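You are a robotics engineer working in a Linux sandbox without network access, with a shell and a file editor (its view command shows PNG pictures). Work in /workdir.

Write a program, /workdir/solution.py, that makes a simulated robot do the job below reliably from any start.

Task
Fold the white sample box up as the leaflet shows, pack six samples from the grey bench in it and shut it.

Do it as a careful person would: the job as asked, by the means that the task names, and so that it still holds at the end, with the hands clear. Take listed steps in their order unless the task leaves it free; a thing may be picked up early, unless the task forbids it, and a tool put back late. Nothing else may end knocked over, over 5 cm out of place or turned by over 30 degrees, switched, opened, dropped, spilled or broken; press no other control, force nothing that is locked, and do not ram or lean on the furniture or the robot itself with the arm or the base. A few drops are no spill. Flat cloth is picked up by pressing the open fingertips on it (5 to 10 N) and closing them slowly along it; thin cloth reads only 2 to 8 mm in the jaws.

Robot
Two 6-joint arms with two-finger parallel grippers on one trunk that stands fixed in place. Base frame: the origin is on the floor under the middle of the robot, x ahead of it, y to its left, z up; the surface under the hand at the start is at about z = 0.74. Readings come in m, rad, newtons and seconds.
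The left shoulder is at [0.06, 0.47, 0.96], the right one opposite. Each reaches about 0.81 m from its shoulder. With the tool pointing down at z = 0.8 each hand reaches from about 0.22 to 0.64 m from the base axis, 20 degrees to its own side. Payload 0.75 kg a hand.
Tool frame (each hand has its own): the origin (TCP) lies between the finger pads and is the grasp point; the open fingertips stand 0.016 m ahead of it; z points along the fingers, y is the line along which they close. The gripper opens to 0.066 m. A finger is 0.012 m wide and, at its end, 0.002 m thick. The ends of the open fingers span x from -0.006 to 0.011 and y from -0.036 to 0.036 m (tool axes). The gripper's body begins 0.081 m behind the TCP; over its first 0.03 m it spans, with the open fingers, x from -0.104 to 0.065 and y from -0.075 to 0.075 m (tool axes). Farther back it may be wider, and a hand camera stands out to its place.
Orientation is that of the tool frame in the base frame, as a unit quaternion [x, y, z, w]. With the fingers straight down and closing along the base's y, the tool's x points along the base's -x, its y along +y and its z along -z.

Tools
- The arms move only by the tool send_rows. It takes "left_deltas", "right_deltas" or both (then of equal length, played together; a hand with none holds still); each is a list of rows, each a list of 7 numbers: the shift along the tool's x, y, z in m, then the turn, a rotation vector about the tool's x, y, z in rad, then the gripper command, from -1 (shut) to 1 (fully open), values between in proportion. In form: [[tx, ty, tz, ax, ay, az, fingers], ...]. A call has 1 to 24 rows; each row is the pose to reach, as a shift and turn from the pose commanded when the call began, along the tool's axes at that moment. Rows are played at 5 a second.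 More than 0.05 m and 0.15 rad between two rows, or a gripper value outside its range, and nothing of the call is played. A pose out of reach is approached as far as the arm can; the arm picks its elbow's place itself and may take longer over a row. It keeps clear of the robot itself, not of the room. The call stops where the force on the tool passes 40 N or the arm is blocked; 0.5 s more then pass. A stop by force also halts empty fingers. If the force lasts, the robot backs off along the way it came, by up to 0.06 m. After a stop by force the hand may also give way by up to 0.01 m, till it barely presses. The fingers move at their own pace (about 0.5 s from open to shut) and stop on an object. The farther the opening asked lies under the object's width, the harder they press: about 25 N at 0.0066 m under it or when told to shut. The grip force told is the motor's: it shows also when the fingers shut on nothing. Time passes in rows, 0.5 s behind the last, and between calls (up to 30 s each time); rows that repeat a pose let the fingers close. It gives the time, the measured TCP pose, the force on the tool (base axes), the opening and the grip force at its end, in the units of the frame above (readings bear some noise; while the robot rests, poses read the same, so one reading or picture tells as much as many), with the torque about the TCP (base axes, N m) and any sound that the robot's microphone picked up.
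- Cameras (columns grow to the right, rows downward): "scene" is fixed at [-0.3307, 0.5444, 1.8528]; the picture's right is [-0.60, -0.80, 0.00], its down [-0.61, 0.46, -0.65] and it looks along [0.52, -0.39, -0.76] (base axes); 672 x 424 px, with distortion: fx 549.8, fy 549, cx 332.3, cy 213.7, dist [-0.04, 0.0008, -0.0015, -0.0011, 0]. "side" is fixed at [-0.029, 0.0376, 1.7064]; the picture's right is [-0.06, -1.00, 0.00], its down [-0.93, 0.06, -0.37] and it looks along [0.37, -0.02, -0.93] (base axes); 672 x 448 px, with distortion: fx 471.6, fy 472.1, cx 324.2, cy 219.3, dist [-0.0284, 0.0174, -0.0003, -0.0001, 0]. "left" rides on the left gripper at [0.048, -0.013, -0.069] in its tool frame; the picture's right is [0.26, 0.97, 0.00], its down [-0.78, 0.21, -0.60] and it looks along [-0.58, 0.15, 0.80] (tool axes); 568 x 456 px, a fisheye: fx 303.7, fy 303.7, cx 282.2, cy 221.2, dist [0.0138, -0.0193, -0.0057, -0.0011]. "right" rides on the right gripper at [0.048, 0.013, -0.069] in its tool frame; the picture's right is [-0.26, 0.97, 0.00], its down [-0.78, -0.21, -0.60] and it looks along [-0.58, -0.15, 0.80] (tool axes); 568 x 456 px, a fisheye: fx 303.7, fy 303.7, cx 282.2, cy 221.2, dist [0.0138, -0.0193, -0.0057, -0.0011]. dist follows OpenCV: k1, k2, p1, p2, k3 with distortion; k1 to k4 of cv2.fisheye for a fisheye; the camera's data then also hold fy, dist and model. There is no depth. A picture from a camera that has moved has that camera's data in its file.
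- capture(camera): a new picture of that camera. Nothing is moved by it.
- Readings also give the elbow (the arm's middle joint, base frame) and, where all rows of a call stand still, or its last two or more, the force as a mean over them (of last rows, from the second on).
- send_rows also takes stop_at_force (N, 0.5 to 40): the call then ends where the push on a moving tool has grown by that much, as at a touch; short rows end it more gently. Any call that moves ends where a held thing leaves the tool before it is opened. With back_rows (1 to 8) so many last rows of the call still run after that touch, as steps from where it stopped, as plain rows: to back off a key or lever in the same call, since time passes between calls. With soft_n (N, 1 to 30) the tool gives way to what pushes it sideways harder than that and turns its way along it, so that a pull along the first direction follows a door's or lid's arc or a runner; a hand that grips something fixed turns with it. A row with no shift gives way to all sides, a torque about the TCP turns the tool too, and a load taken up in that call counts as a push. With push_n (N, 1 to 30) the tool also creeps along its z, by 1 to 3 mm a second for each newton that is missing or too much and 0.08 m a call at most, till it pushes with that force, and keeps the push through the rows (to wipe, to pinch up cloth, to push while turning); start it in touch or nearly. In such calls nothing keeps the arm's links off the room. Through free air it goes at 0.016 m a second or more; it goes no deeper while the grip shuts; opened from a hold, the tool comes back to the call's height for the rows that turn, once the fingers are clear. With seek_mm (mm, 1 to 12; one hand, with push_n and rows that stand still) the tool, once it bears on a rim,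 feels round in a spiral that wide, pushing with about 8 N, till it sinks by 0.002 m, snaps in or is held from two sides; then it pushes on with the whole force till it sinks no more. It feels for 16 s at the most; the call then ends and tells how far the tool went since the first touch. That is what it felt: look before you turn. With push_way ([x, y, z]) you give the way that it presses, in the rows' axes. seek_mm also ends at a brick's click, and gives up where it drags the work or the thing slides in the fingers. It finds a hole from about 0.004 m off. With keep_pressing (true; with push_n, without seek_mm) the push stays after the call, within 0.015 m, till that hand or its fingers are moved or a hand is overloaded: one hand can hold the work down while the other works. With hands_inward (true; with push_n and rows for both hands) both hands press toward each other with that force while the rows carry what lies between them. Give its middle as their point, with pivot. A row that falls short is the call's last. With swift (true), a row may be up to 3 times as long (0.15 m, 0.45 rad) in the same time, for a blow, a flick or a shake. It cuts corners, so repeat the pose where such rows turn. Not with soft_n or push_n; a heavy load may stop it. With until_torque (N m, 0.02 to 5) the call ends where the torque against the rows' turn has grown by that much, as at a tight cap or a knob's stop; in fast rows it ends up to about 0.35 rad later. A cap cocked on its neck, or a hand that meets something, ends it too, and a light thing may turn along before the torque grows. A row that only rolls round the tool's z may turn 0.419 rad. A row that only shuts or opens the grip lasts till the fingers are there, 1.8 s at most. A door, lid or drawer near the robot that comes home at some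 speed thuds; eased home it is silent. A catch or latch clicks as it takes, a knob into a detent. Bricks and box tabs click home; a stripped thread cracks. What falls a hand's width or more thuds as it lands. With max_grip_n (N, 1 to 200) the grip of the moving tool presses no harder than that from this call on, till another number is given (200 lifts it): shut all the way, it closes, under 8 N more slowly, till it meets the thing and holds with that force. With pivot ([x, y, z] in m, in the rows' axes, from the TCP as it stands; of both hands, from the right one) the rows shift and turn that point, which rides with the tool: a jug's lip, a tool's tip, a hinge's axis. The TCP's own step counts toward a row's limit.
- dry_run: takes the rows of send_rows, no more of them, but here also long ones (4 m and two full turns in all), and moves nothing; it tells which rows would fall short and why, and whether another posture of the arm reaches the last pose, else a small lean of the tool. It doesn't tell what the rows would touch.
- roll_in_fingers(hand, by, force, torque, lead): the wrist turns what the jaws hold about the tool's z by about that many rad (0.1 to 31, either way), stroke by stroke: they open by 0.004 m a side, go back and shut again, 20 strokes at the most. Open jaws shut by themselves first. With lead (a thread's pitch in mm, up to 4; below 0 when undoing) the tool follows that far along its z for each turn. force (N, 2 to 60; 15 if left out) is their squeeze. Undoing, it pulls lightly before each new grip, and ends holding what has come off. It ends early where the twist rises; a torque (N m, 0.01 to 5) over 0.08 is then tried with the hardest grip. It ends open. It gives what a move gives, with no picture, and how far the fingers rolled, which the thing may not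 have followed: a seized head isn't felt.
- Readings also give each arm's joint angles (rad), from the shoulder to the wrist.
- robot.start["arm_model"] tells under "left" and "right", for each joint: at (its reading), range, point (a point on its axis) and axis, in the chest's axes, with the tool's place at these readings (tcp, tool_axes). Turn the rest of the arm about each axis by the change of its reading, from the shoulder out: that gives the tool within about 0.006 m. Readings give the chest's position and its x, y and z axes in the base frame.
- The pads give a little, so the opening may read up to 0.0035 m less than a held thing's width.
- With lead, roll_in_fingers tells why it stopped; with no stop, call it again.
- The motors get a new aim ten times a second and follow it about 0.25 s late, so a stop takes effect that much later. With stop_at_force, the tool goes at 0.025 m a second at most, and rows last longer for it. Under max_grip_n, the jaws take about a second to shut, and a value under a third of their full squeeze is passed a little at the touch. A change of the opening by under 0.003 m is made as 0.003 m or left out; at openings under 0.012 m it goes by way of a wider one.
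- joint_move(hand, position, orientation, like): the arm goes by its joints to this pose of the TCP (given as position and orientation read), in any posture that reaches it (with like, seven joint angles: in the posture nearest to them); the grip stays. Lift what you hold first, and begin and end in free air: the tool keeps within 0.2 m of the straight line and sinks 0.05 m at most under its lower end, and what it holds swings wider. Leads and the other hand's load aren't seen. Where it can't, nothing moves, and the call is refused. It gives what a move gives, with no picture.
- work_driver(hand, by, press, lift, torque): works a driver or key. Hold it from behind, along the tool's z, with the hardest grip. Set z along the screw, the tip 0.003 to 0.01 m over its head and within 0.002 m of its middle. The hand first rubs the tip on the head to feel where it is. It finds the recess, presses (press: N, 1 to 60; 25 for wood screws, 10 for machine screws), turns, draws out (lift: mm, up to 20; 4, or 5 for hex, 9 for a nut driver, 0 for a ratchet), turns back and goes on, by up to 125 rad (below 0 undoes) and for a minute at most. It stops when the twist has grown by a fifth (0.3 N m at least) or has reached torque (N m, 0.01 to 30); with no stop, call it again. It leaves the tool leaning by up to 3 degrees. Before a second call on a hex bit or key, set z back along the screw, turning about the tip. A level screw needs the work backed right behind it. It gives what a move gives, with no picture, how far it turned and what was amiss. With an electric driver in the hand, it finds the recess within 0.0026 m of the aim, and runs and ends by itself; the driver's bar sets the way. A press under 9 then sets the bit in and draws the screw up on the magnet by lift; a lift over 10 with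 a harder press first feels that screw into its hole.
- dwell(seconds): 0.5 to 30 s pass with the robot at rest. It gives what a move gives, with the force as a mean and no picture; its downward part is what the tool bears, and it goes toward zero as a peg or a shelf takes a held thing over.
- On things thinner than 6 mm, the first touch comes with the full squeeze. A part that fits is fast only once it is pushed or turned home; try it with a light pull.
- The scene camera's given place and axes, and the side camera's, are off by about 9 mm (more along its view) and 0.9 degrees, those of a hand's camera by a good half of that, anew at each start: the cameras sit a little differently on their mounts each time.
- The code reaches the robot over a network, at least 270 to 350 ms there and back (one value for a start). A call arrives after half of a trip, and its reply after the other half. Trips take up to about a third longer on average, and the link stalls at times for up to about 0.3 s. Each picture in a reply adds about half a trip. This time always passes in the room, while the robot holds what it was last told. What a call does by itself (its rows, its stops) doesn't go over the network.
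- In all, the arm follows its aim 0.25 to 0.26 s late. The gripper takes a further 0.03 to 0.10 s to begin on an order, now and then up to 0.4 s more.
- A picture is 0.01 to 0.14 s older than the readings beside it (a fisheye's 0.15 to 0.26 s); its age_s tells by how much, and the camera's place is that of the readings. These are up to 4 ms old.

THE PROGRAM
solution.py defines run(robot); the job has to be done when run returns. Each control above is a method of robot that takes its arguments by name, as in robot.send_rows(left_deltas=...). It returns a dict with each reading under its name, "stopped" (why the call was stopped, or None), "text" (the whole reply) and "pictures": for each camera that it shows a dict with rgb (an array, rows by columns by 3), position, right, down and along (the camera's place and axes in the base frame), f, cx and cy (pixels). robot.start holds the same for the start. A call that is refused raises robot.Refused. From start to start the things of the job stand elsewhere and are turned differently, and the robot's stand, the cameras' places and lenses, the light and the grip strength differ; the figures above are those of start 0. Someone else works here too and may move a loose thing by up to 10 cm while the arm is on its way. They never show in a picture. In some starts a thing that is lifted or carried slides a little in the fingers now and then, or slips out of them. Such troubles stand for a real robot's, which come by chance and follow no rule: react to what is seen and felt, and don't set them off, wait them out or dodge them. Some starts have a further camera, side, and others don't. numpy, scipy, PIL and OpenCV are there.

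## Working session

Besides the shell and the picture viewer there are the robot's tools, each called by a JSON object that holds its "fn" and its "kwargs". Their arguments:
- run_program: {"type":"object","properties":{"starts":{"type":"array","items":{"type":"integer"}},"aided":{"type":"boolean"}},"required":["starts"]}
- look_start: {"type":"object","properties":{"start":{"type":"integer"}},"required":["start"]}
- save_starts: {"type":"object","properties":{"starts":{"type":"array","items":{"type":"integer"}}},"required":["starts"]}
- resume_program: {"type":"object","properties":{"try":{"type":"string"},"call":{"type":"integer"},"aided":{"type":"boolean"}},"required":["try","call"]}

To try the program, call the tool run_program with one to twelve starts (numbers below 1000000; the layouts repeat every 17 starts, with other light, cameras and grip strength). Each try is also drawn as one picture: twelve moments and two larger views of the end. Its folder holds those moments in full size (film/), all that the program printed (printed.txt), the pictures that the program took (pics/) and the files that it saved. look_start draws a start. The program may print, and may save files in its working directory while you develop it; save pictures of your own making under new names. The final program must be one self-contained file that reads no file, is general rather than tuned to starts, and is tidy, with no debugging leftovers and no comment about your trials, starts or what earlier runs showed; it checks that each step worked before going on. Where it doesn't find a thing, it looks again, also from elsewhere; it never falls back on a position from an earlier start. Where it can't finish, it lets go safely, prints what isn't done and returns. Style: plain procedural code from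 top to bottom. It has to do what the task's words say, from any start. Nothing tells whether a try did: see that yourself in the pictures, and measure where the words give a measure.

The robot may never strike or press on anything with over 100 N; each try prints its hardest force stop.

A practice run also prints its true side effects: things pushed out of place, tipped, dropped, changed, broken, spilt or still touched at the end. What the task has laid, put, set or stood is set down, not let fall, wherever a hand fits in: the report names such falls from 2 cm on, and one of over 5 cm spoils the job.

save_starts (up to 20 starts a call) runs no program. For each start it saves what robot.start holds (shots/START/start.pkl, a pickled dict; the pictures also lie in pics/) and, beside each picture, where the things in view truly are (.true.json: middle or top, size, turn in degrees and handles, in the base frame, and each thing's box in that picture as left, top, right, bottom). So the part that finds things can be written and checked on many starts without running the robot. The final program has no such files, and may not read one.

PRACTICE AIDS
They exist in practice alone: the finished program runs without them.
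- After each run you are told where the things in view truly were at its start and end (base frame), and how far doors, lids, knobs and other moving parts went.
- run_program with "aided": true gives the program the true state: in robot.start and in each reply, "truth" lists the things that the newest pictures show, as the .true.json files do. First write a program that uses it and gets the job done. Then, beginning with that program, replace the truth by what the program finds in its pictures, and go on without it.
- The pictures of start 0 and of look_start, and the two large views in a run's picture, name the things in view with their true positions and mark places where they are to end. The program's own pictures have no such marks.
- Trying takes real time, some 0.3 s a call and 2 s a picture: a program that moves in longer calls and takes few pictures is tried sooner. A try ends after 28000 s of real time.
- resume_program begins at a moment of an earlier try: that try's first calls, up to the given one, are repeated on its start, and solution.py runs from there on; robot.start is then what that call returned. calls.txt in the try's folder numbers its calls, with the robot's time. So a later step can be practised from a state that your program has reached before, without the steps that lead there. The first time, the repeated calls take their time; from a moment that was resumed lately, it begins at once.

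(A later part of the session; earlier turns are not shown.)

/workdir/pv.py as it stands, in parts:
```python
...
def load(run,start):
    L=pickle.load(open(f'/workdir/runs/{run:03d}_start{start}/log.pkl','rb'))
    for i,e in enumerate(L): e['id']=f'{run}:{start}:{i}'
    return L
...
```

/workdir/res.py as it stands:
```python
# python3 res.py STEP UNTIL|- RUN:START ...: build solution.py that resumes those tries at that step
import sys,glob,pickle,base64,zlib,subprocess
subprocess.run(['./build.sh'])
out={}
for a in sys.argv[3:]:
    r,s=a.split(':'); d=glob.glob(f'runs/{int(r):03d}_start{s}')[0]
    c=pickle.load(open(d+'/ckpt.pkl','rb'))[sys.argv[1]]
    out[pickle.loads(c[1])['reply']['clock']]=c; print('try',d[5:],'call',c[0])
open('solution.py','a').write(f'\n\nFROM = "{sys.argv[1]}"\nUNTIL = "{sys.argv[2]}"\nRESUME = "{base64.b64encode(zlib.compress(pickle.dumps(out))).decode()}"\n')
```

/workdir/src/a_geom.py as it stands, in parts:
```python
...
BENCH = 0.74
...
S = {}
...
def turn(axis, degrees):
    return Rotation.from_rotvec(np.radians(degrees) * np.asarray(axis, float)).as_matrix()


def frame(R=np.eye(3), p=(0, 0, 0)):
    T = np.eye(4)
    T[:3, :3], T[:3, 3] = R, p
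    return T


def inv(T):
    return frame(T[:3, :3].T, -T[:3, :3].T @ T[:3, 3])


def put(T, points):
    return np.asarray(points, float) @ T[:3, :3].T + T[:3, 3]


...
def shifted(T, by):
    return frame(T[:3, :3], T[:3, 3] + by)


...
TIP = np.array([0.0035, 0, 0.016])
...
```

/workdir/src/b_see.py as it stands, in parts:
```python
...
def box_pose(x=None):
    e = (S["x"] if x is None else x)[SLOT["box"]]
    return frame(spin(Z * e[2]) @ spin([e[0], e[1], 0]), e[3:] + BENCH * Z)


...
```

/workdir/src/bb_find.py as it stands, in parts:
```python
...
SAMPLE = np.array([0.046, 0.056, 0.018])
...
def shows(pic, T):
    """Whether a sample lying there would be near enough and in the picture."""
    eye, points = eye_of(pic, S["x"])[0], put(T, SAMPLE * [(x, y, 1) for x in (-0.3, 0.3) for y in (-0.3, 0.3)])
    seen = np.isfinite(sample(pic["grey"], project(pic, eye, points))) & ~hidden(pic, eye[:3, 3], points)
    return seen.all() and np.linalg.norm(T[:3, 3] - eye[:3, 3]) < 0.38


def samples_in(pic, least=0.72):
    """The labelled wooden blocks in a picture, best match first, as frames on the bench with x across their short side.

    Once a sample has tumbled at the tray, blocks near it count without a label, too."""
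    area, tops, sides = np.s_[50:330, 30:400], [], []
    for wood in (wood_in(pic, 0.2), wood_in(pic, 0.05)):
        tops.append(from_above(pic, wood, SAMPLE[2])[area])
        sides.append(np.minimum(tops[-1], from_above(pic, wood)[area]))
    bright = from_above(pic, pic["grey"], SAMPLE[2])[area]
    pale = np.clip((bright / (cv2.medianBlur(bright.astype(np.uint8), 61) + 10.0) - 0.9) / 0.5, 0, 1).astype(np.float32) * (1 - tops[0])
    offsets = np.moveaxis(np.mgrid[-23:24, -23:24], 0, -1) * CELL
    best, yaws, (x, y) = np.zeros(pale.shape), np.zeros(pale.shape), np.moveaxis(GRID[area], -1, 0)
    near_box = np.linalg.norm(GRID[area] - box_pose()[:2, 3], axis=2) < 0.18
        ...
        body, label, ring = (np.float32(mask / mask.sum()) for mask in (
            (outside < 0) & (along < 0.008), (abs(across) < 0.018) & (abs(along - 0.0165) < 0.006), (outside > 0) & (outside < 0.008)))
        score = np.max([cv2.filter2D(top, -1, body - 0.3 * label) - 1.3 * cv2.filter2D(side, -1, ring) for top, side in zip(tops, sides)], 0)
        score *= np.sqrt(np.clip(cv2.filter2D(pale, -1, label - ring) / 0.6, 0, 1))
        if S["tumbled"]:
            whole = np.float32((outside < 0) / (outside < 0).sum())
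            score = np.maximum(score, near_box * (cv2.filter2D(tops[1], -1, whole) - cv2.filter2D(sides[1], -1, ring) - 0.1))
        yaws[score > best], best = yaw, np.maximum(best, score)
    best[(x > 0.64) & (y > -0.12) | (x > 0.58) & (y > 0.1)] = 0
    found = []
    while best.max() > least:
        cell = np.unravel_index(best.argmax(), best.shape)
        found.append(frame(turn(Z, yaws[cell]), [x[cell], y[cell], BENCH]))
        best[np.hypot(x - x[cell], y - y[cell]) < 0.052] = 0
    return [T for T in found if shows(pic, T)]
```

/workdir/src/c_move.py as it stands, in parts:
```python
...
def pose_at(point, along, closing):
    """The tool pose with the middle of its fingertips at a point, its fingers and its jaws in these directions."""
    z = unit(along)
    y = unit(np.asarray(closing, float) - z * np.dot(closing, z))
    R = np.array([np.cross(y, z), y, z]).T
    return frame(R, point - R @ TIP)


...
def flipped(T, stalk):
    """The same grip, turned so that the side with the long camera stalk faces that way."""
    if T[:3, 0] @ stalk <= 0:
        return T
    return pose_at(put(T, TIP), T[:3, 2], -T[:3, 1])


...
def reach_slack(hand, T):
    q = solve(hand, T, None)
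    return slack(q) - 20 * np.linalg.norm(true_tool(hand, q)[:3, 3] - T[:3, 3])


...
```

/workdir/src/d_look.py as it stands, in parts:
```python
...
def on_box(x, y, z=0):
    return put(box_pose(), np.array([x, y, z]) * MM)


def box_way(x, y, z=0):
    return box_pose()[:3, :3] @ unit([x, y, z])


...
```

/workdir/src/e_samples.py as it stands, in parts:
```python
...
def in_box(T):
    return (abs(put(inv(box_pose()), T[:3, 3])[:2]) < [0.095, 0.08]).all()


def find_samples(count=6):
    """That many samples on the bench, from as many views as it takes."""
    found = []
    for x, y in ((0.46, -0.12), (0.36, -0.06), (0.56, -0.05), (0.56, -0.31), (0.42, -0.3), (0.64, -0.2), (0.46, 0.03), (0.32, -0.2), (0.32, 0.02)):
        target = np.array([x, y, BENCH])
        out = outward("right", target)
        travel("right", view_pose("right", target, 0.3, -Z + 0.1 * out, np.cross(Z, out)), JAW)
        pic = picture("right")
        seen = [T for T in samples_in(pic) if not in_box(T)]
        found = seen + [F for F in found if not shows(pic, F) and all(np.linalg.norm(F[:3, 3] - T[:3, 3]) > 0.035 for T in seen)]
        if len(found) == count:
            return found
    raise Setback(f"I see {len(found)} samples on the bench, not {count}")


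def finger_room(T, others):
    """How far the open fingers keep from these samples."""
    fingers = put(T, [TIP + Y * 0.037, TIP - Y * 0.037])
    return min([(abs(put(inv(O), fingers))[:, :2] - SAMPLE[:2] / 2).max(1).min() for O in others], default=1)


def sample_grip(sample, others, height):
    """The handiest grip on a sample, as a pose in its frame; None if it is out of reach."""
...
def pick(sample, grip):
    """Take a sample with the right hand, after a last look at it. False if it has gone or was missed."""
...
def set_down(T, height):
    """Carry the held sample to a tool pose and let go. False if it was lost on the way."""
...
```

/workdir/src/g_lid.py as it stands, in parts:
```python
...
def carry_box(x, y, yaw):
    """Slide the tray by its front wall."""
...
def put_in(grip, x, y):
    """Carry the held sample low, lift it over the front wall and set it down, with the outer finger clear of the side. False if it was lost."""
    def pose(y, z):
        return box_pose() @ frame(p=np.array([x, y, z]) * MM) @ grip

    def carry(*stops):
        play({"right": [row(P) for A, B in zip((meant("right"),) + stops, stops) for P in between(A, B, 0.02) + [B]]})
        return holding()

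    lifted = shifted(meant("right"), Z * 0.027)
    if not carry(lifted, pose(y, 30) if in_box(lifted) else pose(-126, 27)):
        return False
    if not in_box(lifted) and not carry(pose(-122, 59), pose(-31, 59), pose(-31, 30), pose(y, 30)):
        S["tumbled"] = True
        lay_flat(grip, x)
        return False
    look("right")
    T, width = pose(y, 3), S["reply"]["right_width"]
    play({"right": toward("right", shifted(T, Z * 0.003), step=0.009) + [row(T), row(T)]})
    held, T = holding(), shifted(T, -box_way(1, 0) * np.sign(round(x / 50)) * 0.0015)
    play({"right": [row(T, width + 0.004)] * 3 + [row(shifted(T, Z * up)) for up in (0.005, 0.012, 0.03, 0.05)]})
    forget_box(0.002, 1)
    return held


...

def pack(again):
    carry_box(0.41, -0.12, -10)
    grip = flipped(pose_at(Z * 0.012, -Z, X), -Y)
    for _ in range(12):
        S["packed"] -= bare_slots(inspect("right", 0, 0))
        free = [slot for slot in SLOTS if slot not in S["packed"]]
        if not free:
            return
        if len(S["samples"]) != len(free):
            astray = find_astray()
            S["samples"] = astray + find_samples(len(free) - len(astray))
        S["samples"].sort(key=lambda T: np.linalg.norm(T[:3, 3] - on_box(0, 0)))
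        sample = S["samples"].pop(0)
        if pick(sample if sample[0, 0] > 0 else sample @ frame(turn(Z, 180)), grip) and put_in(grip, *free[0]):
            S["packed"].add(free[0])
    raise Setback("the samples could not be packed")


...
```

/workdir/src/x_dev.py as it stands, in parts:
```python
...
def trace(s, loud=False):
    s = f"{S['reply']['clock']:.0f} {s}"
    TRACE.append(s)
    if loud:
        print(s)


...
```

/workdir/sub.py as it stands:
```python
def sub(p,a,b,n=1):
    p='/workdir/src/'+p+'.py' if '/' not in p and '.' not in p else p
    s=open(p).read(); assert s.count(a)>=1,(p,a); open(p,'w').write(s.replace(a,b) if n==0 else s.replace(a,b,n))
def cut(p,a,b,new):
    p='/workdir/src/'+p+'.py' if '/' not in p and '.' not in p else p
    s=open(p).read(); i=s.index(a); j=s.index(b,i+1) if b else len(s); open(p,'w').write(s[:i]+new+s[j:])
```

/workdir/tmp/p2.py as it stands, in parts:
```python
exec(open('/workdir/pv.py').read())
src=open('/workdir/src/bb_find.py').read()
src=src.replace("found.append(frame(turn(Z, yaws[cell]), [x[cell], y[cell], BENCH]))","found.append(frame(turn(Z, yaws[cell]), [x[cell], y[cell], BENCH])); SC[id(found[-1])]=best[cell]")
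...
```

```bash
cd /workdir && python3 - <<'EOF'
from sub import sub
sub('src/e_samples.py', '''    """How far the open fingers keep from these samples."""
    fingers = put(T, [TIP + Y * 0.037, TIP - Y * 0.037])
    return min([(abs(put(inv(O), fingers))[:, :2] - SAMPLE[:2] / 2).max(1).min() for O in others], default=1)
''', '''    """How far the open fingers keep from these samples and from the tray's walls."""
    fingers = put(T, [TIP + Y * 0.037, TIP - Y * 0.037])
    things = [(O, SAMPLE[:2] / 2) for O in others] + [(box_pose(), [0.11, 0.095])]
    return min((abs(put(inv(O), fingers))[:, :2] - half).max(1).min() for O, half in things)
''')
sub('src/e_samples.py', '''        found = seen + [F for F in found if not shows(pic, F) and all(np.linalg.norm(F[:3, 3] - T[:3, 3]) > 0.035 for T in seen)]
''', '''        earlier = [F for F in found if all(np.linalg.norm(F[:3, 3] - T[:3, 3]) > 0.035 for T in seen)]
        found = seen + [F for F in earlier if len(seen + earlier) <= count or not shows(pic, F)]
''')
sub('src/bb_find.py', 'np.s_[50:330, 30:400]', 'np.s_[50:345, 30:400]')
sub('src/bb_find.py', 'best[(x > 0.64) & (y > -0.12)', 'best[(x > 0.7) | (x > 0.64) & (y > -0.12)')
sub('src/g_lid.py', '''    if not carry(lifted, pose(y, 30) if in_box(lifted) else pose(-126, 27)):
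        return False
''', '''    in_front = shifted(lifted, box_way(0, -1) * max(0, put(inv(box_pose()) @ lifted, TIP)[1] + 0.126))
    if not (carry(lifted, pose(y, 30)) if in_box(lifted) else carry(lifted, in_front, pose(-126, 27))):
        return False
''')
sub('src/g_lid.py', '''def pack(again):
    carry_box(0.41, -0.12, -10)
    grip = flipped(pose_at(Z * 0.012, -Z, X), -Y)
    for _ in range(12):
''', '''def pack(again):
    """Pack the samples with an upright grip. One that is out of its reach, or hemmed in, is moved to a free spot first."""
    def awkward(sample):
        room = finger_room(sample @ grip, [T for T in samples if T is not sample])
        return not in_box(sample) and (room < 0.005 or reach_slack("right", sample @ grip) < 0.1)

    carry_box(0.41, -0.12, -10)
    grip = flipped(pose_at(Z * 0.012, -Z, X), -Y)
    for _ in range(14):
''')
sub('src/g_lid.py', '''        S["samples"].sort(key=lambda T: np.linalg.norm(T[:3, 3] - on_box(0, 0)))
        sample = S["samples"].pop(0)
        if pick(sample if sample[0, 0] > 0 else sample @ frame(turn(Z, 180)), grip) and put_in(grip, *free[0]):
''', '''        samples = [T if T[0, 0] + T[1, 0] > 0 else T @ frame(turn(Z, 180)) for T in S["samples"]]
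        sample, *S["samples"] = sorted(samples, key=lambda T: (awkward(T), np.linalg.norm(T[:3, 3] - on_box(0, 0))))
        if awkward(sample):
            park(sample, S["samples"])
        elif pick(sample, grip) and put_in(grip, *free[0]):
''')
EOF
python3 off.py 7 2>&1 | tail -25
cat > exp_move.py <<'EOF'
# practice only: put samples in awkward places before packing, to try the recovery
_pack = pack
def pack(again):
    if not again:
        carry_box(0.41, -0.12, -10)
        case = int(round(S["reply"]["clock"] * 10)) % 1 + CASES.get(round(S["robot"].start["clock"]), 0)
        moves = {0: [((0.59, -0.295), (0.566, -0.295, 0)), ((0.59, -0.375), (0.685, -0.38, 0))],
                 1: [((0.59, -0.295), (0.595, -0.197, 0)), ((0.35, -0.375), (0.373, -0.375, 0))],
                 2: [((0.51, -0.295), (0.535, -0.195, -10)), ((0.35, -0.375), (0.33, -0.29, -65)), ((0.59, -0.295), (0.665, -0.25, 0))]}[case]
        for (a, b), (x, y, yaw) in moves:
            src = min(S["samples"], key=lambda T: np.linalg.norm(T[:2, 3] - [a, b]))
            others = [T for T in S["samples"] if T is not src]
            dest = frame(turn(Z, yaw), [x, y, BENCH])
            G = sample_grip(dest, others, 0.008)
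            src = src if src[:3, 0] @ dest[:3, 0] > 0 else src @ frame(turn(Z, 180))
            trace(f"MOVE {case} to {x},{y}: {pick(src, G) and set_down(dest @ G, 0.08)}", True)
            S["samples"] = others + [dest]
        S["samples"] = []
    _pack(again)
_park = park
def park(sample, others):
    place = _park(sample, others)
    trace(f"PARK {fmt(sample[:2, 3] * 1000)} -> {None if place is None else fmt(place[:2, 3] * 1000)}", True)
    return place
EOF
python3 - <<'EOF'
import pickle
cases={}
for k,s in enumerate((116,117,118)):
    c=pickle.load(open(f'/workdir/runs/082_start{s}/ckpt.pkl','rb'))['pack']
    cases[round(pickle.loads(c[1])['reply']['clock'])]=k
open('/workdir/exp_move.py','a').write(f'CASES = {cases}\n')
print(cases)
EOF
sed -i 's/case = int(round(S\["reply"\]\["clock"\] \* 10)) % 1 + CASES.get(round(S\["robot"\].start\["clock"\]), 0)/case = CASES[min(CASES, key=lambda t: abs(t - S["robot"].start["clock"]))]/' exp_move.py; cp exp_move.py exp.py; python3 res.py pack shut 82:116 82:117 82:118
```

```text
7 survey 30s
7 clear_bench 120s
7 start_sides 221s
7 fold_sides 292s
   sweep_ear:22<fold_front_ears:4 hands 16
   sweep_ear:23<fold_front_ears:4 hands 16
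   sweep_ear:22<fold_front_ears:4 hands 16
   sweep_ear:23<fold_front_ears:4 hands 16
7 fold_front_ears 372s
   start_front:10<fold_front:3 box 7l
   start_front:15<fold_front:3 box 7l
   start_front:16<fold_front:3 box 7l
   let_go:5<start_front:17 box 7l
7 fold_front 445s
7 fold_back_ears 486s
7 raise_lid 522s
7 bend_lid_flaps 592s
7 pack 713s
   lean_lid:5<shut:6 box 10l
7 shut 809s
{853: 0, 747: 1, 748: 2}
try 082_start116 call 371
try 082_start117 call 325
try 082_start118 call 319
```

{"fn": "resume_program", "kwargs": {"try": "082_start116", "call": 371, "aided": true}}

```text
start 116: the program ran to its end; ended at 1234 s after 191 calls; force stops 0; side effects: none; picture: runs/084_start116/film.png
truly, at the start (base frame, m): white sample box middle [0.397, 0.266, 0.741], turned -19.0 degrees; sample middle [0.526, -0.139, 0.749], turned -102.0 degrees; white sample box inside top [0.398, 0.268, 0.743], turned -19.0 degrees; sample middle [0.428, -0.007, 0.749], turned -59.0 degrees; sample middle [0.309, -0.021, 0.749], turned -87.0 degrees; sample middle [0.302, -0.117, 0.749], turned -92.0 degrees; sample middle [0.535, 0.058, 0.749], turned -55.0 degrees; sample middle [0.405, -0.09, 0.749], turned -89.0 degrees; white sample box front wall middle [0.363, 0.168, 0.741], turned to -0.0 degrees (shut 90.0, open 0.0); white sample box wall top middle [0.354, 0.143, 0.741], turned to -0.0 degrees (shut 90.0, open 0.0); white sample box inner wall middle [0.346, 0.119, 0.741], turned to 0.0 degrees (shut 90.0, open 0.0); white sample box left front ear middle [0.25, 0.205, 0.741], turned to -0.0 degrees (shut 90.0, open 0.0); white sample box left side middle [0.285, 0.305, 0.741], turned to 0.0 degrees (shut 90.0, open 0.0); white sample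 box right front ear middle [0.475, 0.126, 0.741], turned to -0.0 degrees (shut 90.0, open 0.0); white sample box right side middle [0.51, 0.227, 0.741], turned to 0.0 degrees (shut 90.0, open 0.0); white sample box back wall middle [0.432, 0.365, 0.741], turned to -0.0 degrees (shut 90.0, open 0.0)
truly, at the end (base frame, m): white sample box middle [0.411, -0.12, 0.741], turned -10.0 degrees; sample middle [0.403, -0.149, 0.752], turned 168.0 degrees; white sample box inside top [0.411, -0.118, 0.743], turned -10.0 degrees; sample middle [0.416, -0.085, 0.752], turned 168.0 degrees; sample middle [0.47, -0.098, 0.752], turned 169.0 degrees; sample middle [0.364, -0.078, 0.752], turned 169.0 degrees; sample middle [0.458, -0.16, 0.752], turned 169.0 degrees; sample middle [0.351, -0.14, 0.752], turned 169.0 degrees; white sample box wall top middle [0.397, -0.197, 0.787], turned to 89.9 degrees (shut 90.0, open 0.0); white sample box inner wall middle [0.397, -0.193, 0.764], turned to 89.2 degrees (shut 90.0, open 0.0); white sample box front wall middle [0.396, -0.2, 0.764], turned to 89.3 degrees (shut 90.0, open 0.0); white sample box left side middle [0.316, -0.102, 0.764], turned to 89.1 degrees (shut 90.0, open 0.0); white sample box left front ear middle [0.33, -0.185, 0.764], turned to 89.6 degrees (shut 90.0, open 0.0); white sample box left back ear middle [0.355, -0.029, 0.764], turned to 88.6 degrees (shut 90.0, open 0.0); white sample box right side middle [0.506, -0.137, 0.764], turned to 89.7 degrees (shut 90.0, open 0.0); white sample box right front ear middle [0.464, -0.209, 0.764], turned to 89.6 degrees (shut 90.0, open 0.0)
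truly, parts that move: white sample box front wall turns from 90 (shut) to 0 (open) degrees: -0 at the start, -0 to 90.7 on the way, 89.3 at the end; white sample box wall top turns from 90 (shut) to 0 (open) degrees: -0 at the start, -0 to 98.2 on the way, 89.9 at the end; white sample box inner wall turns from 90 (shut) to 0 (open) degrees: 0 at the start, 0 to 110.2 on the way, 89.2 at the end; white sample box left front ear turns from 90 (shut) to 0 (open) degrees: -0 at the start, -78.9 to 157.5 on the way, 89.6 at the end; white sample box left side turns from 90 (shut) to 0 (open) degrees: 0 at the start, 0 to 161.1 on the way, 89.1 at the end; white sample box right front ear turns from 90 (shut) to 0 (open) degrees: -0 at the start, -78.9 to 156.7 on the way, 89.6 at the end; white sample box right side turns from 90 (shut) to 0 (open) degrees: 0 at the start, 0 to 161 on the way, 89.7 at the end; white sample box back wall turns from 90 (shut) to 0 (open) degrees: -0 at the start, -1.3 to 34.2 on the way, 33.9 at the end
873 MOVE 0 to 0.566,-0.295: True
891 MOVE 0 to 0.685,-0.38: True
1048 PARK 508,-294 -> 590,-375
1164 PARK 684,-378 -> 590,-375
```

{"fn": "resume_program", "kwargs": {"try": "082_start117", "call": 325, "aided": true}}

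```text
start 117: the program ran to its end; ended at 1168 s after 210 calls; force stops 0; side effects: none; picture: runs/085_start117/film.png
truly, at the start (base frame, m): white sample box middle [0.396, 0.194, 0.741], turned 28.0 degrees; sample middle [0.584, -0.186, 0.749], turned -118.0 degrees; white sample box inside top [0.395, 0.195, 0.743], turned 28.0 degrees; sample middle [0.347, -0.189, 0.749], turned -92.0 degrees; sample middle [0.424, -0.162, 0.749], turned -88.0 degrees; sample middle [0.334, -0.052, 0.749], turned -86.0 degrees; sample middle [0.547, -0.102, 0.749], turned -121.0 degrees; sample middle [0.434, -0.083, 0.749], turned -87.0 degrees; white sample box left front ear middle [0.342, 0.043, 0.741], turned to -0.0 degrees (shut 90.0, open 0.0); white sample box left side middle [0.291, 0.137, 0.741], turned to 0.0 degrees (shut 90.0, open 0.0); white sample box front wall middle [0.446, 0.102, 0.741], turned to -0.0 degrees (shut 90.0, open 0.0); white sample box wall top middle [0.458, 0.079, 0.741], turned to -0.0 degrees (shut 90.0, open 0.0); white sample box inner wall middle [0.47, 0.057, 0.741], turned to -0.0 degrees (shut 90.0, open 0.0); white sample box left back ear middle [0.242, 0.228, 0.741], turned to 0.0 degrees (shut 90.0, open 0.0); white sample box back wall middle [0.346, 0.285, 0.741], turned to -0.0 degrees (shut 90.0, open 0.0); white sample box right front ear middle [0.551, 0.157, 0.741], turned to -0.0 degrees (shut 90.0, open 0.0)
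truly, at the end (base frame, m): white sample box middle [0.406, -0.118, 0.741], turned -10.0 degrees; sample middle [0.41, -0.086, 0.752], turned 169.0 degrees; white sample box inside top [0.406, -0.117, 0.743], turned -10.0 degrees; sample middle [0.357, -0.078, 0.752], turned 171.0 degrees; sample middle [0.398, -0.148, 0.752], turned 170.0 degrees; sample middle [0.343, -0.14, 0.752], turned 170.0 degrees; sample middle [0.458, -0.163, 0.752], turned -16.0 degrees; sample middle [0.465, -0.093, 0.752], turned 169.0 degrees; white sample box wall top middle [0.393, -0.196, 0.787], turned to 89.7 degrees (shut 90.0, open 0.0); white sample box inner wall middle [0.393, -0.192, 0.764], turned to 89.4 degrees (shut 90.0, open 0.0); white sample box front wall middle [0.392, -0.199, 0.764], turned to 89.3 degrees (shut 90.0, open 0.0); white sample box left side middle [0.311, -0.102, 0.764], turned to 89.1 degrees (shut 90.0, open 0.0); white sample box left front ear middle [0.325, -0.184, 0.764], turned to 89.6 degrees (shut 90.0, open 0.0); white sample box left back ear middle [0.349, -0.028, 0.764], turned to 87.9 degrees (shut 90.0, open 0.0); white sample box right side middle [0.501, -0.135, 0.764], turned to 89.8 degrees (shut 90.0, open 0.0); white sample box right front ear middle [0.46, -0.207, 0.764], turned to 89.6 degrees (shut 90.0, open 0.0)
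truly, parts that move: white sample box left front ear turns from 90 (shut) to 0 (open) degrees: -0 at the start, -78.9 to 156.6 on the way, 89.6 at the end; white sample box left side turns from 90 (shut) to 0 (open) degrees: 0 at the start, 0 to 161.1 on the way, 89.1 at the end; white sample box front wall turns from 90 (shut) to 0 (open) degrees: -0 at the start, -0 to 90.6 on the way, 89.3 at the end; white sample box wall top turns from 90 (shut) to 0 (open) degrees: -0 at the start, -0 to 98.3 on the way, 89.7 at the end; white sample box inner wall turns from 90 (shut) to 0 (open) degrees: -0 at the start, -0 to 111.2 on the way, 89.4 at the end; white sample box left back ear turns from 90 (shut) to 0 (open) degrees: 0 at the start, -78.9 to 166.8 on the way, 87.9 at the end; white sample box back wall turns from 90 (shut) to 0 (open) degrees: -0 at the start, -1.3 to 33.6 on the way, 32.9 at the end; white sample box right front ear turns from 90 (shut) to 0 (open) degrees: -0 at the start, -78.8 to 159.1 on the way, 89.6 at the end
767 MOVE 1 to 0.595,-0.197: True
784 MOVE 1 to 0.373,-0.375: True
958 PARK 588,-192 -> 590,-375
1064 PARK 432,-372 -> 590,-375
```

{"fn": "resume_program", "kwargs": {"try": "082_start118", "call": 319, "aided": true}}

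```text
start 118: the program ran to its end; ended at 1177 s after 212 calls; force stops 0; side effects: none; picture: runs/086_start118/film.png
truly, at the start (base frame, m): white sample box middle [0.404, 0.22, 0.741], turned -19.0 degrees; sample middle [0.56, -0.003, 0.749], turned -62.0 degrees; white sample box inside top [0.405, 0.222, 0.743], turned -19.0 degrees; sample middle [0.543, -0.134, 0.749], turned -99.0 degrees; sample middle [0.376, -0.159, 0.749], turned -74.0 degrees; sample middle [0.365, -0.041, 0.749], turned -124.0 degrees; sample middle [0.466, -0.034, 0.749], turned -127.0 degrees; sample middle [0.492, -0.218, 0.749], turned -93.0 degrees; white sample box front wall middle [0.371, 0.121, 0.741], turned to -0.0 degrees (shut 90.0, open 0.0); white sample box left side middle [0.291, 0.258, 0.741], turned to 0.0 degrees (shut 90.0, open 0.0); white sample box wall top middle [0.362, 0.097, 0.741], turned to -0.0 degrees (shut 90.0, open 0.0); white sample box left front ear middle [0.257, 0.157, 0.741], turned to -0.0 degrees (shut 90.0, open 0.0); white sample box inner wall middle [0.354, 0.073, 0.741], turned to 0.0 degrees (shut 90.0, open 0.0); white sample box back wall middle [0.438, 0.319, 0.741], turned to -0.0 degrees (shut 90.0, open 0.0); white sample box right side middle [0.517, 0.182, 0.741], turned to 0.0 degrees (shut 90.0, open 0.0); white sample box left back ear middle [0.325, 0.357, 0.741], turned to 0.0 degrees (shut 90.0, open 0.0)
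truly, at the end (base frame, m): white sample box middle [0.414, -0.121, 0.741], turned -10.0 degrees; sample middle [0.466, -0.163, 0.752], turned 169.0 degrees; white sample box inside top [0.415, -0.12, 0.743], turned -10.0 degrees; sample middle [0.42, -0.088, 0.752], turned 169.0 degrees; sample middle [0.368, -0.077, 0.752], turned 170.0 degrees; sample middle [0.475, -0.098, 0.752], turned -12.0 degrees; sample middle [0.41, -0.153, 0.752], turned 169.0 degrees; sample middle [0.357, -0.143, 0.752], turned 170.0 degrees; white sample box wall top middle [0.4, -0.199, 0.787], turned to 90.5 degrees (shut 90.0, open 0.0); white sample box inner wall middle [0.401, -0.195, 0.764], turned to 88.6 degrees (shut 90.0, open 0.0); white sample box left side middle [0.319, -0.104, 0.764], turned to 90.5 degrees (shut 90.0, open 0.0); white sample box front wall middle [0.4, -0.202, 0.764], turned to 89.4 degrees (shut 90.0, open 0.0); white sample box left front ear middle [0.334, -0.186, 0.764], turned to 89.6 degrees (shut 90.0, open 0.0); white sample box left back ear middle [0.359, -0.031, 0.764], turned to 88.2 degrees (shut 90.0, open 0.0); white sample box right side middle [0.51, -0.139, 0.764], turned to 89.2 degrees (shut 90.0, open 0.0); white sample box right front ear middle [0.467, -0.211, 0.764], turned to 89.6 degrees (shut 90.0, open 0.0)
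truly, parts that move: white sample box front wall turns from 90 (shut) to 0 (open) degrees: -0 at the start, -0 to 90.3 on the way, 89.4 at the end; white sample box left side turns from 90 (shut) to 0 (open) degrees: 0 at the start, 0 to 161.1 on the way, 90.5 at the end; white sample box wall top turns from 90 (shut) to 0 (open) degrees: -0 at the start, -0 to 97.8 on the way, 90.5 at the end; white sample box left front ear turns from 90 (shut) to 0 (open) degrees: -0 at the start, -78.9 to 157 on the way, 89.6 at the end; white sample box inner wall turns from 90 (shut) to 0 (open) degrees: 0 at the start, 0 to 110.6 on the way, 88.6 at the end; white sample box back wall turns from 90 (shut) to 0 (open) degrees: -0 at the start, -1 to 34.1 on the way, 33.7 at the end; white sample box right side turns from 90 (shut) to 0 (open) degrees: 0 at the start, 0 to 160.9 on the way, 89.2 at the end; white sample box left back ear turns from 90 (shut) to 0 (open) degrees: 0 at the start, -78.9 to 167.1 on the way, 88.2 at the end
769 MOVE 2 to 0.535,-0.195: True
787 MOVE 2 to 0.33,-0.29: True
805 MOVE 2 to 0.665,-0.25: True
998 PARK 532,-192 -> 590,-375
1098 PARK 662,-250 -> 590,-375
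```

```bash
cd /workdir; cat src/[a-w]*_*.py > solution.py; cp exp_empty.py exp.py; python3 tmp/lint.py; for d in runs/08[456]_*; do echo $d; grep -E "##|SETBACK|FAILED" $d/trace.txt | cut -c1-170 | head -8; python3 - $d <<'EOF'
import pickle,sys,itertools
L=pickle.load(open(sys.argv[1]+'/log.pkl','rb'))
print(' '.join(f"{k}x{len(list(g))}" for k,g in itertools.groupby(e['who'].split(':')[0] for e in L)))
EOF
done; grep -E "put_in|carry" runs/085_start117/trace.txt | tail -14 | cut -c1-190
```

```text
['P', 'adrift', 'aim', 'calibrated', 'clicks', 'doubts', 'drag', 'goal', 'lost', 'mount', 'opening', 'packed', 'pins', 'q', 'reply', 'robot', 'samples', 'strain', 'taken', 'tcp_fix', 'tumbled', 'x']
longest line 191
[]
runs/084_start116
pickx2 packx1 find_astrayx2 find_samplesx5 pickx1 put_inx1 packx1 pickx1 put_inx1 packx1 pickx1 put_inx1 packx1 pickx1 packx1 find_astrayx2 find_samplesx4 pickx1 put_inx1 packx1 pickx1 put_inx1 packx1 pickx1 packx1 find_astrayx2 find_samplesx4 pickx1 put_inx1 packx1
runs/085_start117
pickx2 packx1 find_astrayx2 find_samplesx8 pickx1 put_inx1 packx1 pickx1 put_inx1 packx1 pickx1 put_inx1 packx1 pickx1 packx1 find_astrayx2 find_samplesx8 pickx1 put_inx1 packx1 pickx1 packx1 find_astrayx2 find_samplesx5 pickx1 put_inx1 packx1 pickx1 put_inx1 packx1
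runs/086_start118
pickx3 packx1 find_astrayx2 find_samplesx6 pickx1 put_inx1 packx1 pickx1 put_inx1 packx1 pickx1 put_inx1 packx1 pickx1 put_inx1 packx1 pickx1 packx1 find_astrayx2 find_samplesx6 pickx1 put_inx1 packx1 pickx1 packx1 find_astrayx2 find_samplesx6 pickx1 put_inx1 packx1
1036 #465 carry:1  |r 55,-31,43 lag -0,0,1 w44.9 g32 F0,2,3 held -3,1,3 t1
1036 #467 look right put_in:17 39/39 err -1,6,0.5  0.1s
1038 #468 put_in:19  |r 54,-31,15 lag -1,-0,0 w44.9 g33 F0,1,6 held -4,2,3 t1
1040 #469 put_in:21  |r 52,-32,62 lag -1,-1,-3 w48.8 g0 F-0,-2,-5
1119 #511 carry:1  |r -56,-127,38 lag -2,-1,-1 w44.9 g34 F-4,-5,2 held -2,2,3 t0
1122 #512 carry:1  |r -53,-32,41 lag 1,-1,-1 w44.9 g32 F1,1,3 held -3,2,2 t0
1122 #514 look right put_in:17 38/41 err -1,6,0.5  0.1s
1125 #515 put_in:19  |r -54,-33,14 lag 0,-2,-1 w44.9 g33 F1,2,3 held -2,2,2 t0
1127 #516 put_in:21 box 406,-118,-10 |r -53,-33,65 lag -0,-2,-0 w49.0 g0 F-1,-0,-4
1153 #527 carry:1  |r 1,-126,38 lag 1,0,-1 w44.9 g33 F5,5,-3 held -2,1,-1 t0
1157 #528 carry:1  |r -0,-32,41 lag -1,-1,-1 w44.9 g33 F2,1,3 held -2,2,-1 t0
1157 #530 look right put_in:17 39/43 err -1,6,0.4  0.1s
1159 #531 put_in:19  |r -1,-31,14 lag -1,-0,-1 w44.9 g33 F1,2,3 held -2,2,-1 t0
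1162 #532 put_in:21  |r 0,-32,62 lag -0,-1,-3 w49.0 g0 F0,-2,-6
```

```bash
cd /workdir && cat src/[a-w]*_*.py > solution.py && python3 -c "import solution" && cp solution.py cand_087.py && diff good_083.py solution.py | grep -c '^[<>]'
```

```text
36
```

{"fn": "run_program", "kwargs": {"starts": [2003,2012,2013,2014,2015,2016,2017,2018,2019,2020,2021,2022]}}

```text
start 2003: the program ran to its end; ended at 1085 s after 406 calls; force stops 0; side effects: none; picture: runs/087_start2003/film.png
truly, at the start (base frame, m): white sample box middle [0.397, 0.266, 0.741], turned -19.0 degrees; sample middle [0.526, -0.139, 0.749], turned -102.0 degrees; white sample box inside top [0.398, 0.268, 0.743], turned -19.0 degrees; sample middle [0.428, -0.007, 0.749], turned -59.0 degrees; sample middle [0.309, -0.021, 0.749], turned -87.0 degrees; sample middle [0.302, -0.117, 0.749], turned -92.0 degrees; sample middle [0.535, 0.058, 0.749], turned -55.0 degrees; sample middle [0.405, -0.09, 0.749], turned -89.0 degrees; white sample box back wall middle [0.431, 0.365, 0.741], turned to -0.0 degrees (shut 90.0, open 0.0); white sample box right side middle [0.51, 0.227, 0.741], turned to 0.0 degrees (shut 90.0, open 0.0); white sample box front wall middle [0.363, 0.168, 0.741], turned to -0.0 degrees (shut 90.0, open 0.0); white sample box left side middle [0.285, 0.306, 0.741], turned to 0.0 degrees (shut 90.0, open 0.0); white sample box right back ear middle [0.543, 0.325, 0.741], turned to 0.0 degrees (shut 90.0, open 0.0); white sample box wall top middle [0.354, 0.143, 0.741], turned to -0.0 degrees (shut 90.0, open 0.0); white sample box left back ear middle [0.319, 0.403, 0.741], turned to 0.0 degrees (shut 90.0, open 0.0); white sample box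 right front ear middle [0.475, 0.126, 0.741], turned to -0.0 degrees (shut 90.0, open 0.0)
truly, at the end (base frame, m): white sample box middle [0.42, -0.121, 0.741], turned -9.0 degrees; sample middle [0.415, -0.152, 0.752], turned 170.0 degrees; white sample box inside top [0.42, -0.119, 0.743], turned -9.0 degrees; sample middle [0.362, -0.143, 0.752], turned 170.0 degrees; sample middle [0.425, -0.088, 0.752], turned 170.0 degrees; sample middle [0.469, -0.162, 0.752], turned 170.0 degrees; sample middle [0.372, -0.08, 0.752], turned 170.0 degrees; sample middle [0.479, -0.096, 0.752], turned 169.0 degrees; white sample box wall top middle [0.407, -0.198, 0.786], turned to 90.8 degrees (shut 90.0, open 0.0); white sample box front wall middle [0.406, -0.202, 0.764], turned to 89.3 degrees (shut 90.0, open 0.0); white sample box left front ear middle [0.34, -0.187, 0.764], turned to 89.6 degrees (shut 90.0, open 0.0); white sample box inner wall middle [0.407, -0.195, 0.764], turned to 88.3 degrees (shut 90.0, open 0.0); white sample box lid flap middle [0.408, -0.191, 0.762], turned to 88.4 degrees (shut 90.0, open 0.0); white sample box right front ear middle [0.474, -0.209, 0.764], turned to 89.6 degrees (shut 90.0, open 0.0); white sample box lid middle [0.42, -0.116, 0.783], turned to 92.0 degrees (shut 90.0, open 0.0); white sample box left side middle [0.324, -0.105, 0.764], turned to 89.9 degrees (shut 90.0, open 0.0)
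truly, parts that move: white sample box back wall turns from 90 (shut) to 0 (open) degrees: -0 at the start, -1.3 to 90.5 on the way, 90.5 at the end; white sample box right side turns from 90 (shut) to 0 (open) degrees: 0 at the start, 0 to 160.8 on the way, 89.4 at the end; white sample box front wall turns from 90 (shut) to 0 (open) degrees: -0 at the start, -0 to 90.3 on the way, 89.3 at the end; white sample box left side turns from 90 (shut) to 0 (open) degrees: 0 at the start, 0 to 161.1 on the way, 89.9 at the end; white sample box right back ear turns from 90 (shut) to 0 (open) degrees: 0 at the start, -78.7 to 168.4 on the way, 90 at the end; white sample box wall top turns from 90 (shut) to 0 (open) degrees: -0 at the start, -0 to 97.9 on the way, 90.8 at the end; white sample box left back ear turns from 90 (shut) to 0 (open) degrees: 0 at the start, -78.9 to 166.9 on the way, 90 at the end; white sample box right front ear turns from 90 (shut) to 0 (open) degrees: -0 at the start, -78.8 to 157.8 on the way, 89.6 at the end
The box is folded, packed and shut.

start 2012: the program ran to its end; ended at 1074 s after 394 calls; force stops 0; side effects: none; picture: runs/087_start2012/film.png
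truly, at the start (base frame, m): white sample box middle [0.41, 0.166, 0.741], turned -22.0 degrees; sample middle [0.388, -0.158, 0.749], turned -110.0 degrees; white sample box inside top [0.411, 0.168, 0.743], turned -22.0 degrees; sample middle [0.3, -0.153, 0.749], turned -100.0 degrees; sample middle [0.53, -0.113, 0.749], turned -69.0 degrees; sample middle [0.318, -0.05, 0.749], turned -119.0 degrees; sample middle [0.43, -0.075, 0.749], turned -101.0 degrees; sample middle [0.378, -0.231, 0.749], turned -89.0 degrees; white sample box front wall middle [0.371, 0.069, 0.741], turned to -0.0 degrees (shut 90.0, open 0.0); white sample box wall top middle [0.362, 0.045, 0.741], turned to -0.0 degrees (shut 90.0, open 0.0); white sample box left front ear middle [0.26, 0.112, 0.741], turned to -0.0 degrees (shut 90.0, open 0.0); white sample box inner wall middle [0.352, 0.022, 0.741], turned to 0.0 degrees (shut 90.0, open 0.0); white sample box left side middle [0.3, 0.211, 0.741], turned to 0.0 degrees (shut 90.0, open 0.0); white sample box right front ear middle [0.481, 0.022, 0.741], turned to -0.0 degrees (shut 90.0, open 0.0); white sample box right side middle [0.521, 0.121, 0.741], turned to 0.0 degrees (shut 90.0, open 0.0); white sample box back wall middle [0.449, 0.263, 0.741], turned to -0.0 degrees (shut 90.0, open 0.0)
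truly, at the end (base frame, m): white sample box middle [0.415, -0.139, 0.741], turned -10.0 degrees; sample middle [0.409, -0.169, 0.752], turned 170.0 degrees; white sample box inside top [0.415, -0.137, 0.743], turned -10.0 degrees; sample middle [0.355, -0.162, 0.752], turned 170.0 degrees; sample middle [0.423, -0.106, 0.752], turned 171.0 degrees; sample middle [0.463, -0.181, 0.752], turned 170.0 degrees; sample middle [0.37, -0.096, 0.752], turned 169.0 degrees; sample middle [0.477, -0.116, 0.752], turned 169.0 degrees; white sample box wall top middle [0.402, -0.216, 0.787], turned to 90.1 degrees (shut 90.0, open 0.0); white sample box left front ear middle [0.335, -0.205, 0.764], turned to 89.6 degrees (shut 90.0, open 0.0); white sample box front wall middle [0.401, -0.22, 0.764], turned to 89.3 degrees (shut 90.0, open 0.0); white sample box inner wall middle [0.402, -0.213, 0.764], turned to 89.0 degrees (shut 90.0, open 0.0); white sample box lid flap middle [0.403, -0.209, 0.762], turned to 88.4 degrees (shut 90.0, open 0.0); white sample box right front ear middle [0.469, -0.228, 0.764], turned to 89.6 degrees (shut 90.0, open 0.0); white sample box lid middle [0.416, -0.135, 0.783], turned to 92.0 degrees (shut 90.0, open 0.0); white sample box left side middle [0.32, -0.123, 0.764], turned to 89.8 degrees (shut 90.0, open 0.0)
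truly, parts that move: white sample box front wall turns from 90 (shut) to 0 (open) degrees: -0 at the start, -0 to 90.2 on the way, 89.3 at the end; white sample box wall top turns from 90 (shut) to 0 (open) degrees: -0 at the start, -0 to 98.1 on the way, 90.1 at the end; white sample box left front ear turns from 90 (shut) to 0 (open) degrees: -0 at the start, -78.9 to 157.7 on the way, 89.6 at the end; white sample box inner wall turns from 90 (shut) to 0 (open) degrees: 0 at the start, 0 to 109.8 on the way, 89 at the end; white sample box left side turns from 90 (shut) to 0 (open) degrees: 0 at the start, 0 to 161.2 on the way, 89.8 at the end; white sample box right front ear turns from 90 (shut) to 0 (open) degrees: -0 at the start, -78.7 to 157.7 on the way, 89.6 at the end; white sample box right side turns from 90 (shut) to 0 (open) degrees: 0 at the start, 0 to 160.8 on the way, 89.4 at the end; white sample box back wall turns from 90 (shut) to 0 (open) degrees: -0 at the start, -1.3 to 90.5 on the way, 90.5 at the end
The box is folded, packed and shut.

start 2013: the program ran to its end; ended at 1063 s after 402 calls; force stops 0; side effects: none; picture: runs/087_start2013/film.png
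truly, at the start (base frame, m): white sample box middle [0.389, 0.145, 0.741], turned 8.0 degrees; sample middle [0.488, -0.149, 0.749], turned -88.0 degrees; white sample box inside top [0.389, 0.146, 0.743], turned 8.0 degrees; sample middle [0.52, -0.224, 0.749], turned -82.0 degrees; sample middle [0.422, -0.239, 0.749], turned -78.0 degrees; sample middle [0.321, -0.248, 0.749], turned -67.0 degrees; sample middle [0.405, -0.112, 0.749], turned -96.0 degrees; sample middle [0.318, -0.102, 0.749], turned -119.0 degrees; white sample box left front ear middle [0.285, 0.023, 0.741], turned to -0.0 degrees (shut 90.0, open 0.0); white sample box left side middle [0.271, 0.129, 0.741], turned to 0.0 degrees (shut 90.0, open 0.0); white sample box front wall middle [0.403, 0.041, 0.741], turned to -0.0 degrees (shut 90.0, open 0.0); white sample box wall top middle [0.406, 0.016, 0.741], turned to -0.0 degrees (shut 90.0, open 0.0); white sample box inner wall middle [0.41, -0.009, 0.741], turned to 0.0 degrees (shut 90.0, open 0.0); white sample box left back ear middle [0.258, 0.232, 0.741], turned to 0.0 degrees (shut 90.0, open 0.0); white sample box back wall middle [0.375, 0.248, 0.741], turned to -0.0 degrees (shut 90.0, open 0.0); white sample box right front ear middle [0.521, 0.055, 0.741], turned to -0.0 degrees (shut 90.0, open 0.0)
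truly, at the end (base frame, m): white sample box middle [0.409, -0.126, 0.741], turned -10.0 degrees; sample middle [0.401, -0.157, 0.752], turned 170.0 degrees; white sample box inside top [0.409, -0.124, 0.743], turned -10.0 degrees; sample middle [0.347, -0.148, 0.752], turned 169.0 degrees; sample middle [0.415, -0.092, 0.752], turned 168.0 degrees; sample middle [0.456, -0.165, 0.752], turned 171.0 degrees; sample middle [0.361, -0.082, 0.752], turned 168.0 degrees; sample middle [0.47, -0.102, 0.752], turned 169.0 degrees; white sample box wall top middle [0.395, -0.203, 0.787], turned to 89.0 degrees (shut 90.0, open 0.0); white sample box front wall middle [0.394, -0.206, 0.764], turned to 89.3 degrees (shut 90.0, open 0.0); white sample box left front ear middle [0.328, -0.191, 0.764], turned to 89.6 degrees (shut 90.0, open 0.0); white sample box inner wall middle [0.395, -0.199, 0.765], turned to 90.1 degrees (shut 90.0, open 0.0); white sample box lid flap middle [0.396, -0.196, 0.762], turned to 88.4 degrees (shut 90.0, open 0.0); white sample box right front ear middle [0.462, -0.215, 0.764], turned to 89.6 degrees (shut 90.0, open 0.0); white sample box lid middle [0.409, -0.121, 0.783], turned to 92.0 degrees (shut 90.0, open 0.0); white sample box left lid wing middle [0.318, -0.107, 0.766], turned to 87.6 degrees (shut 90.0, open 0.0)
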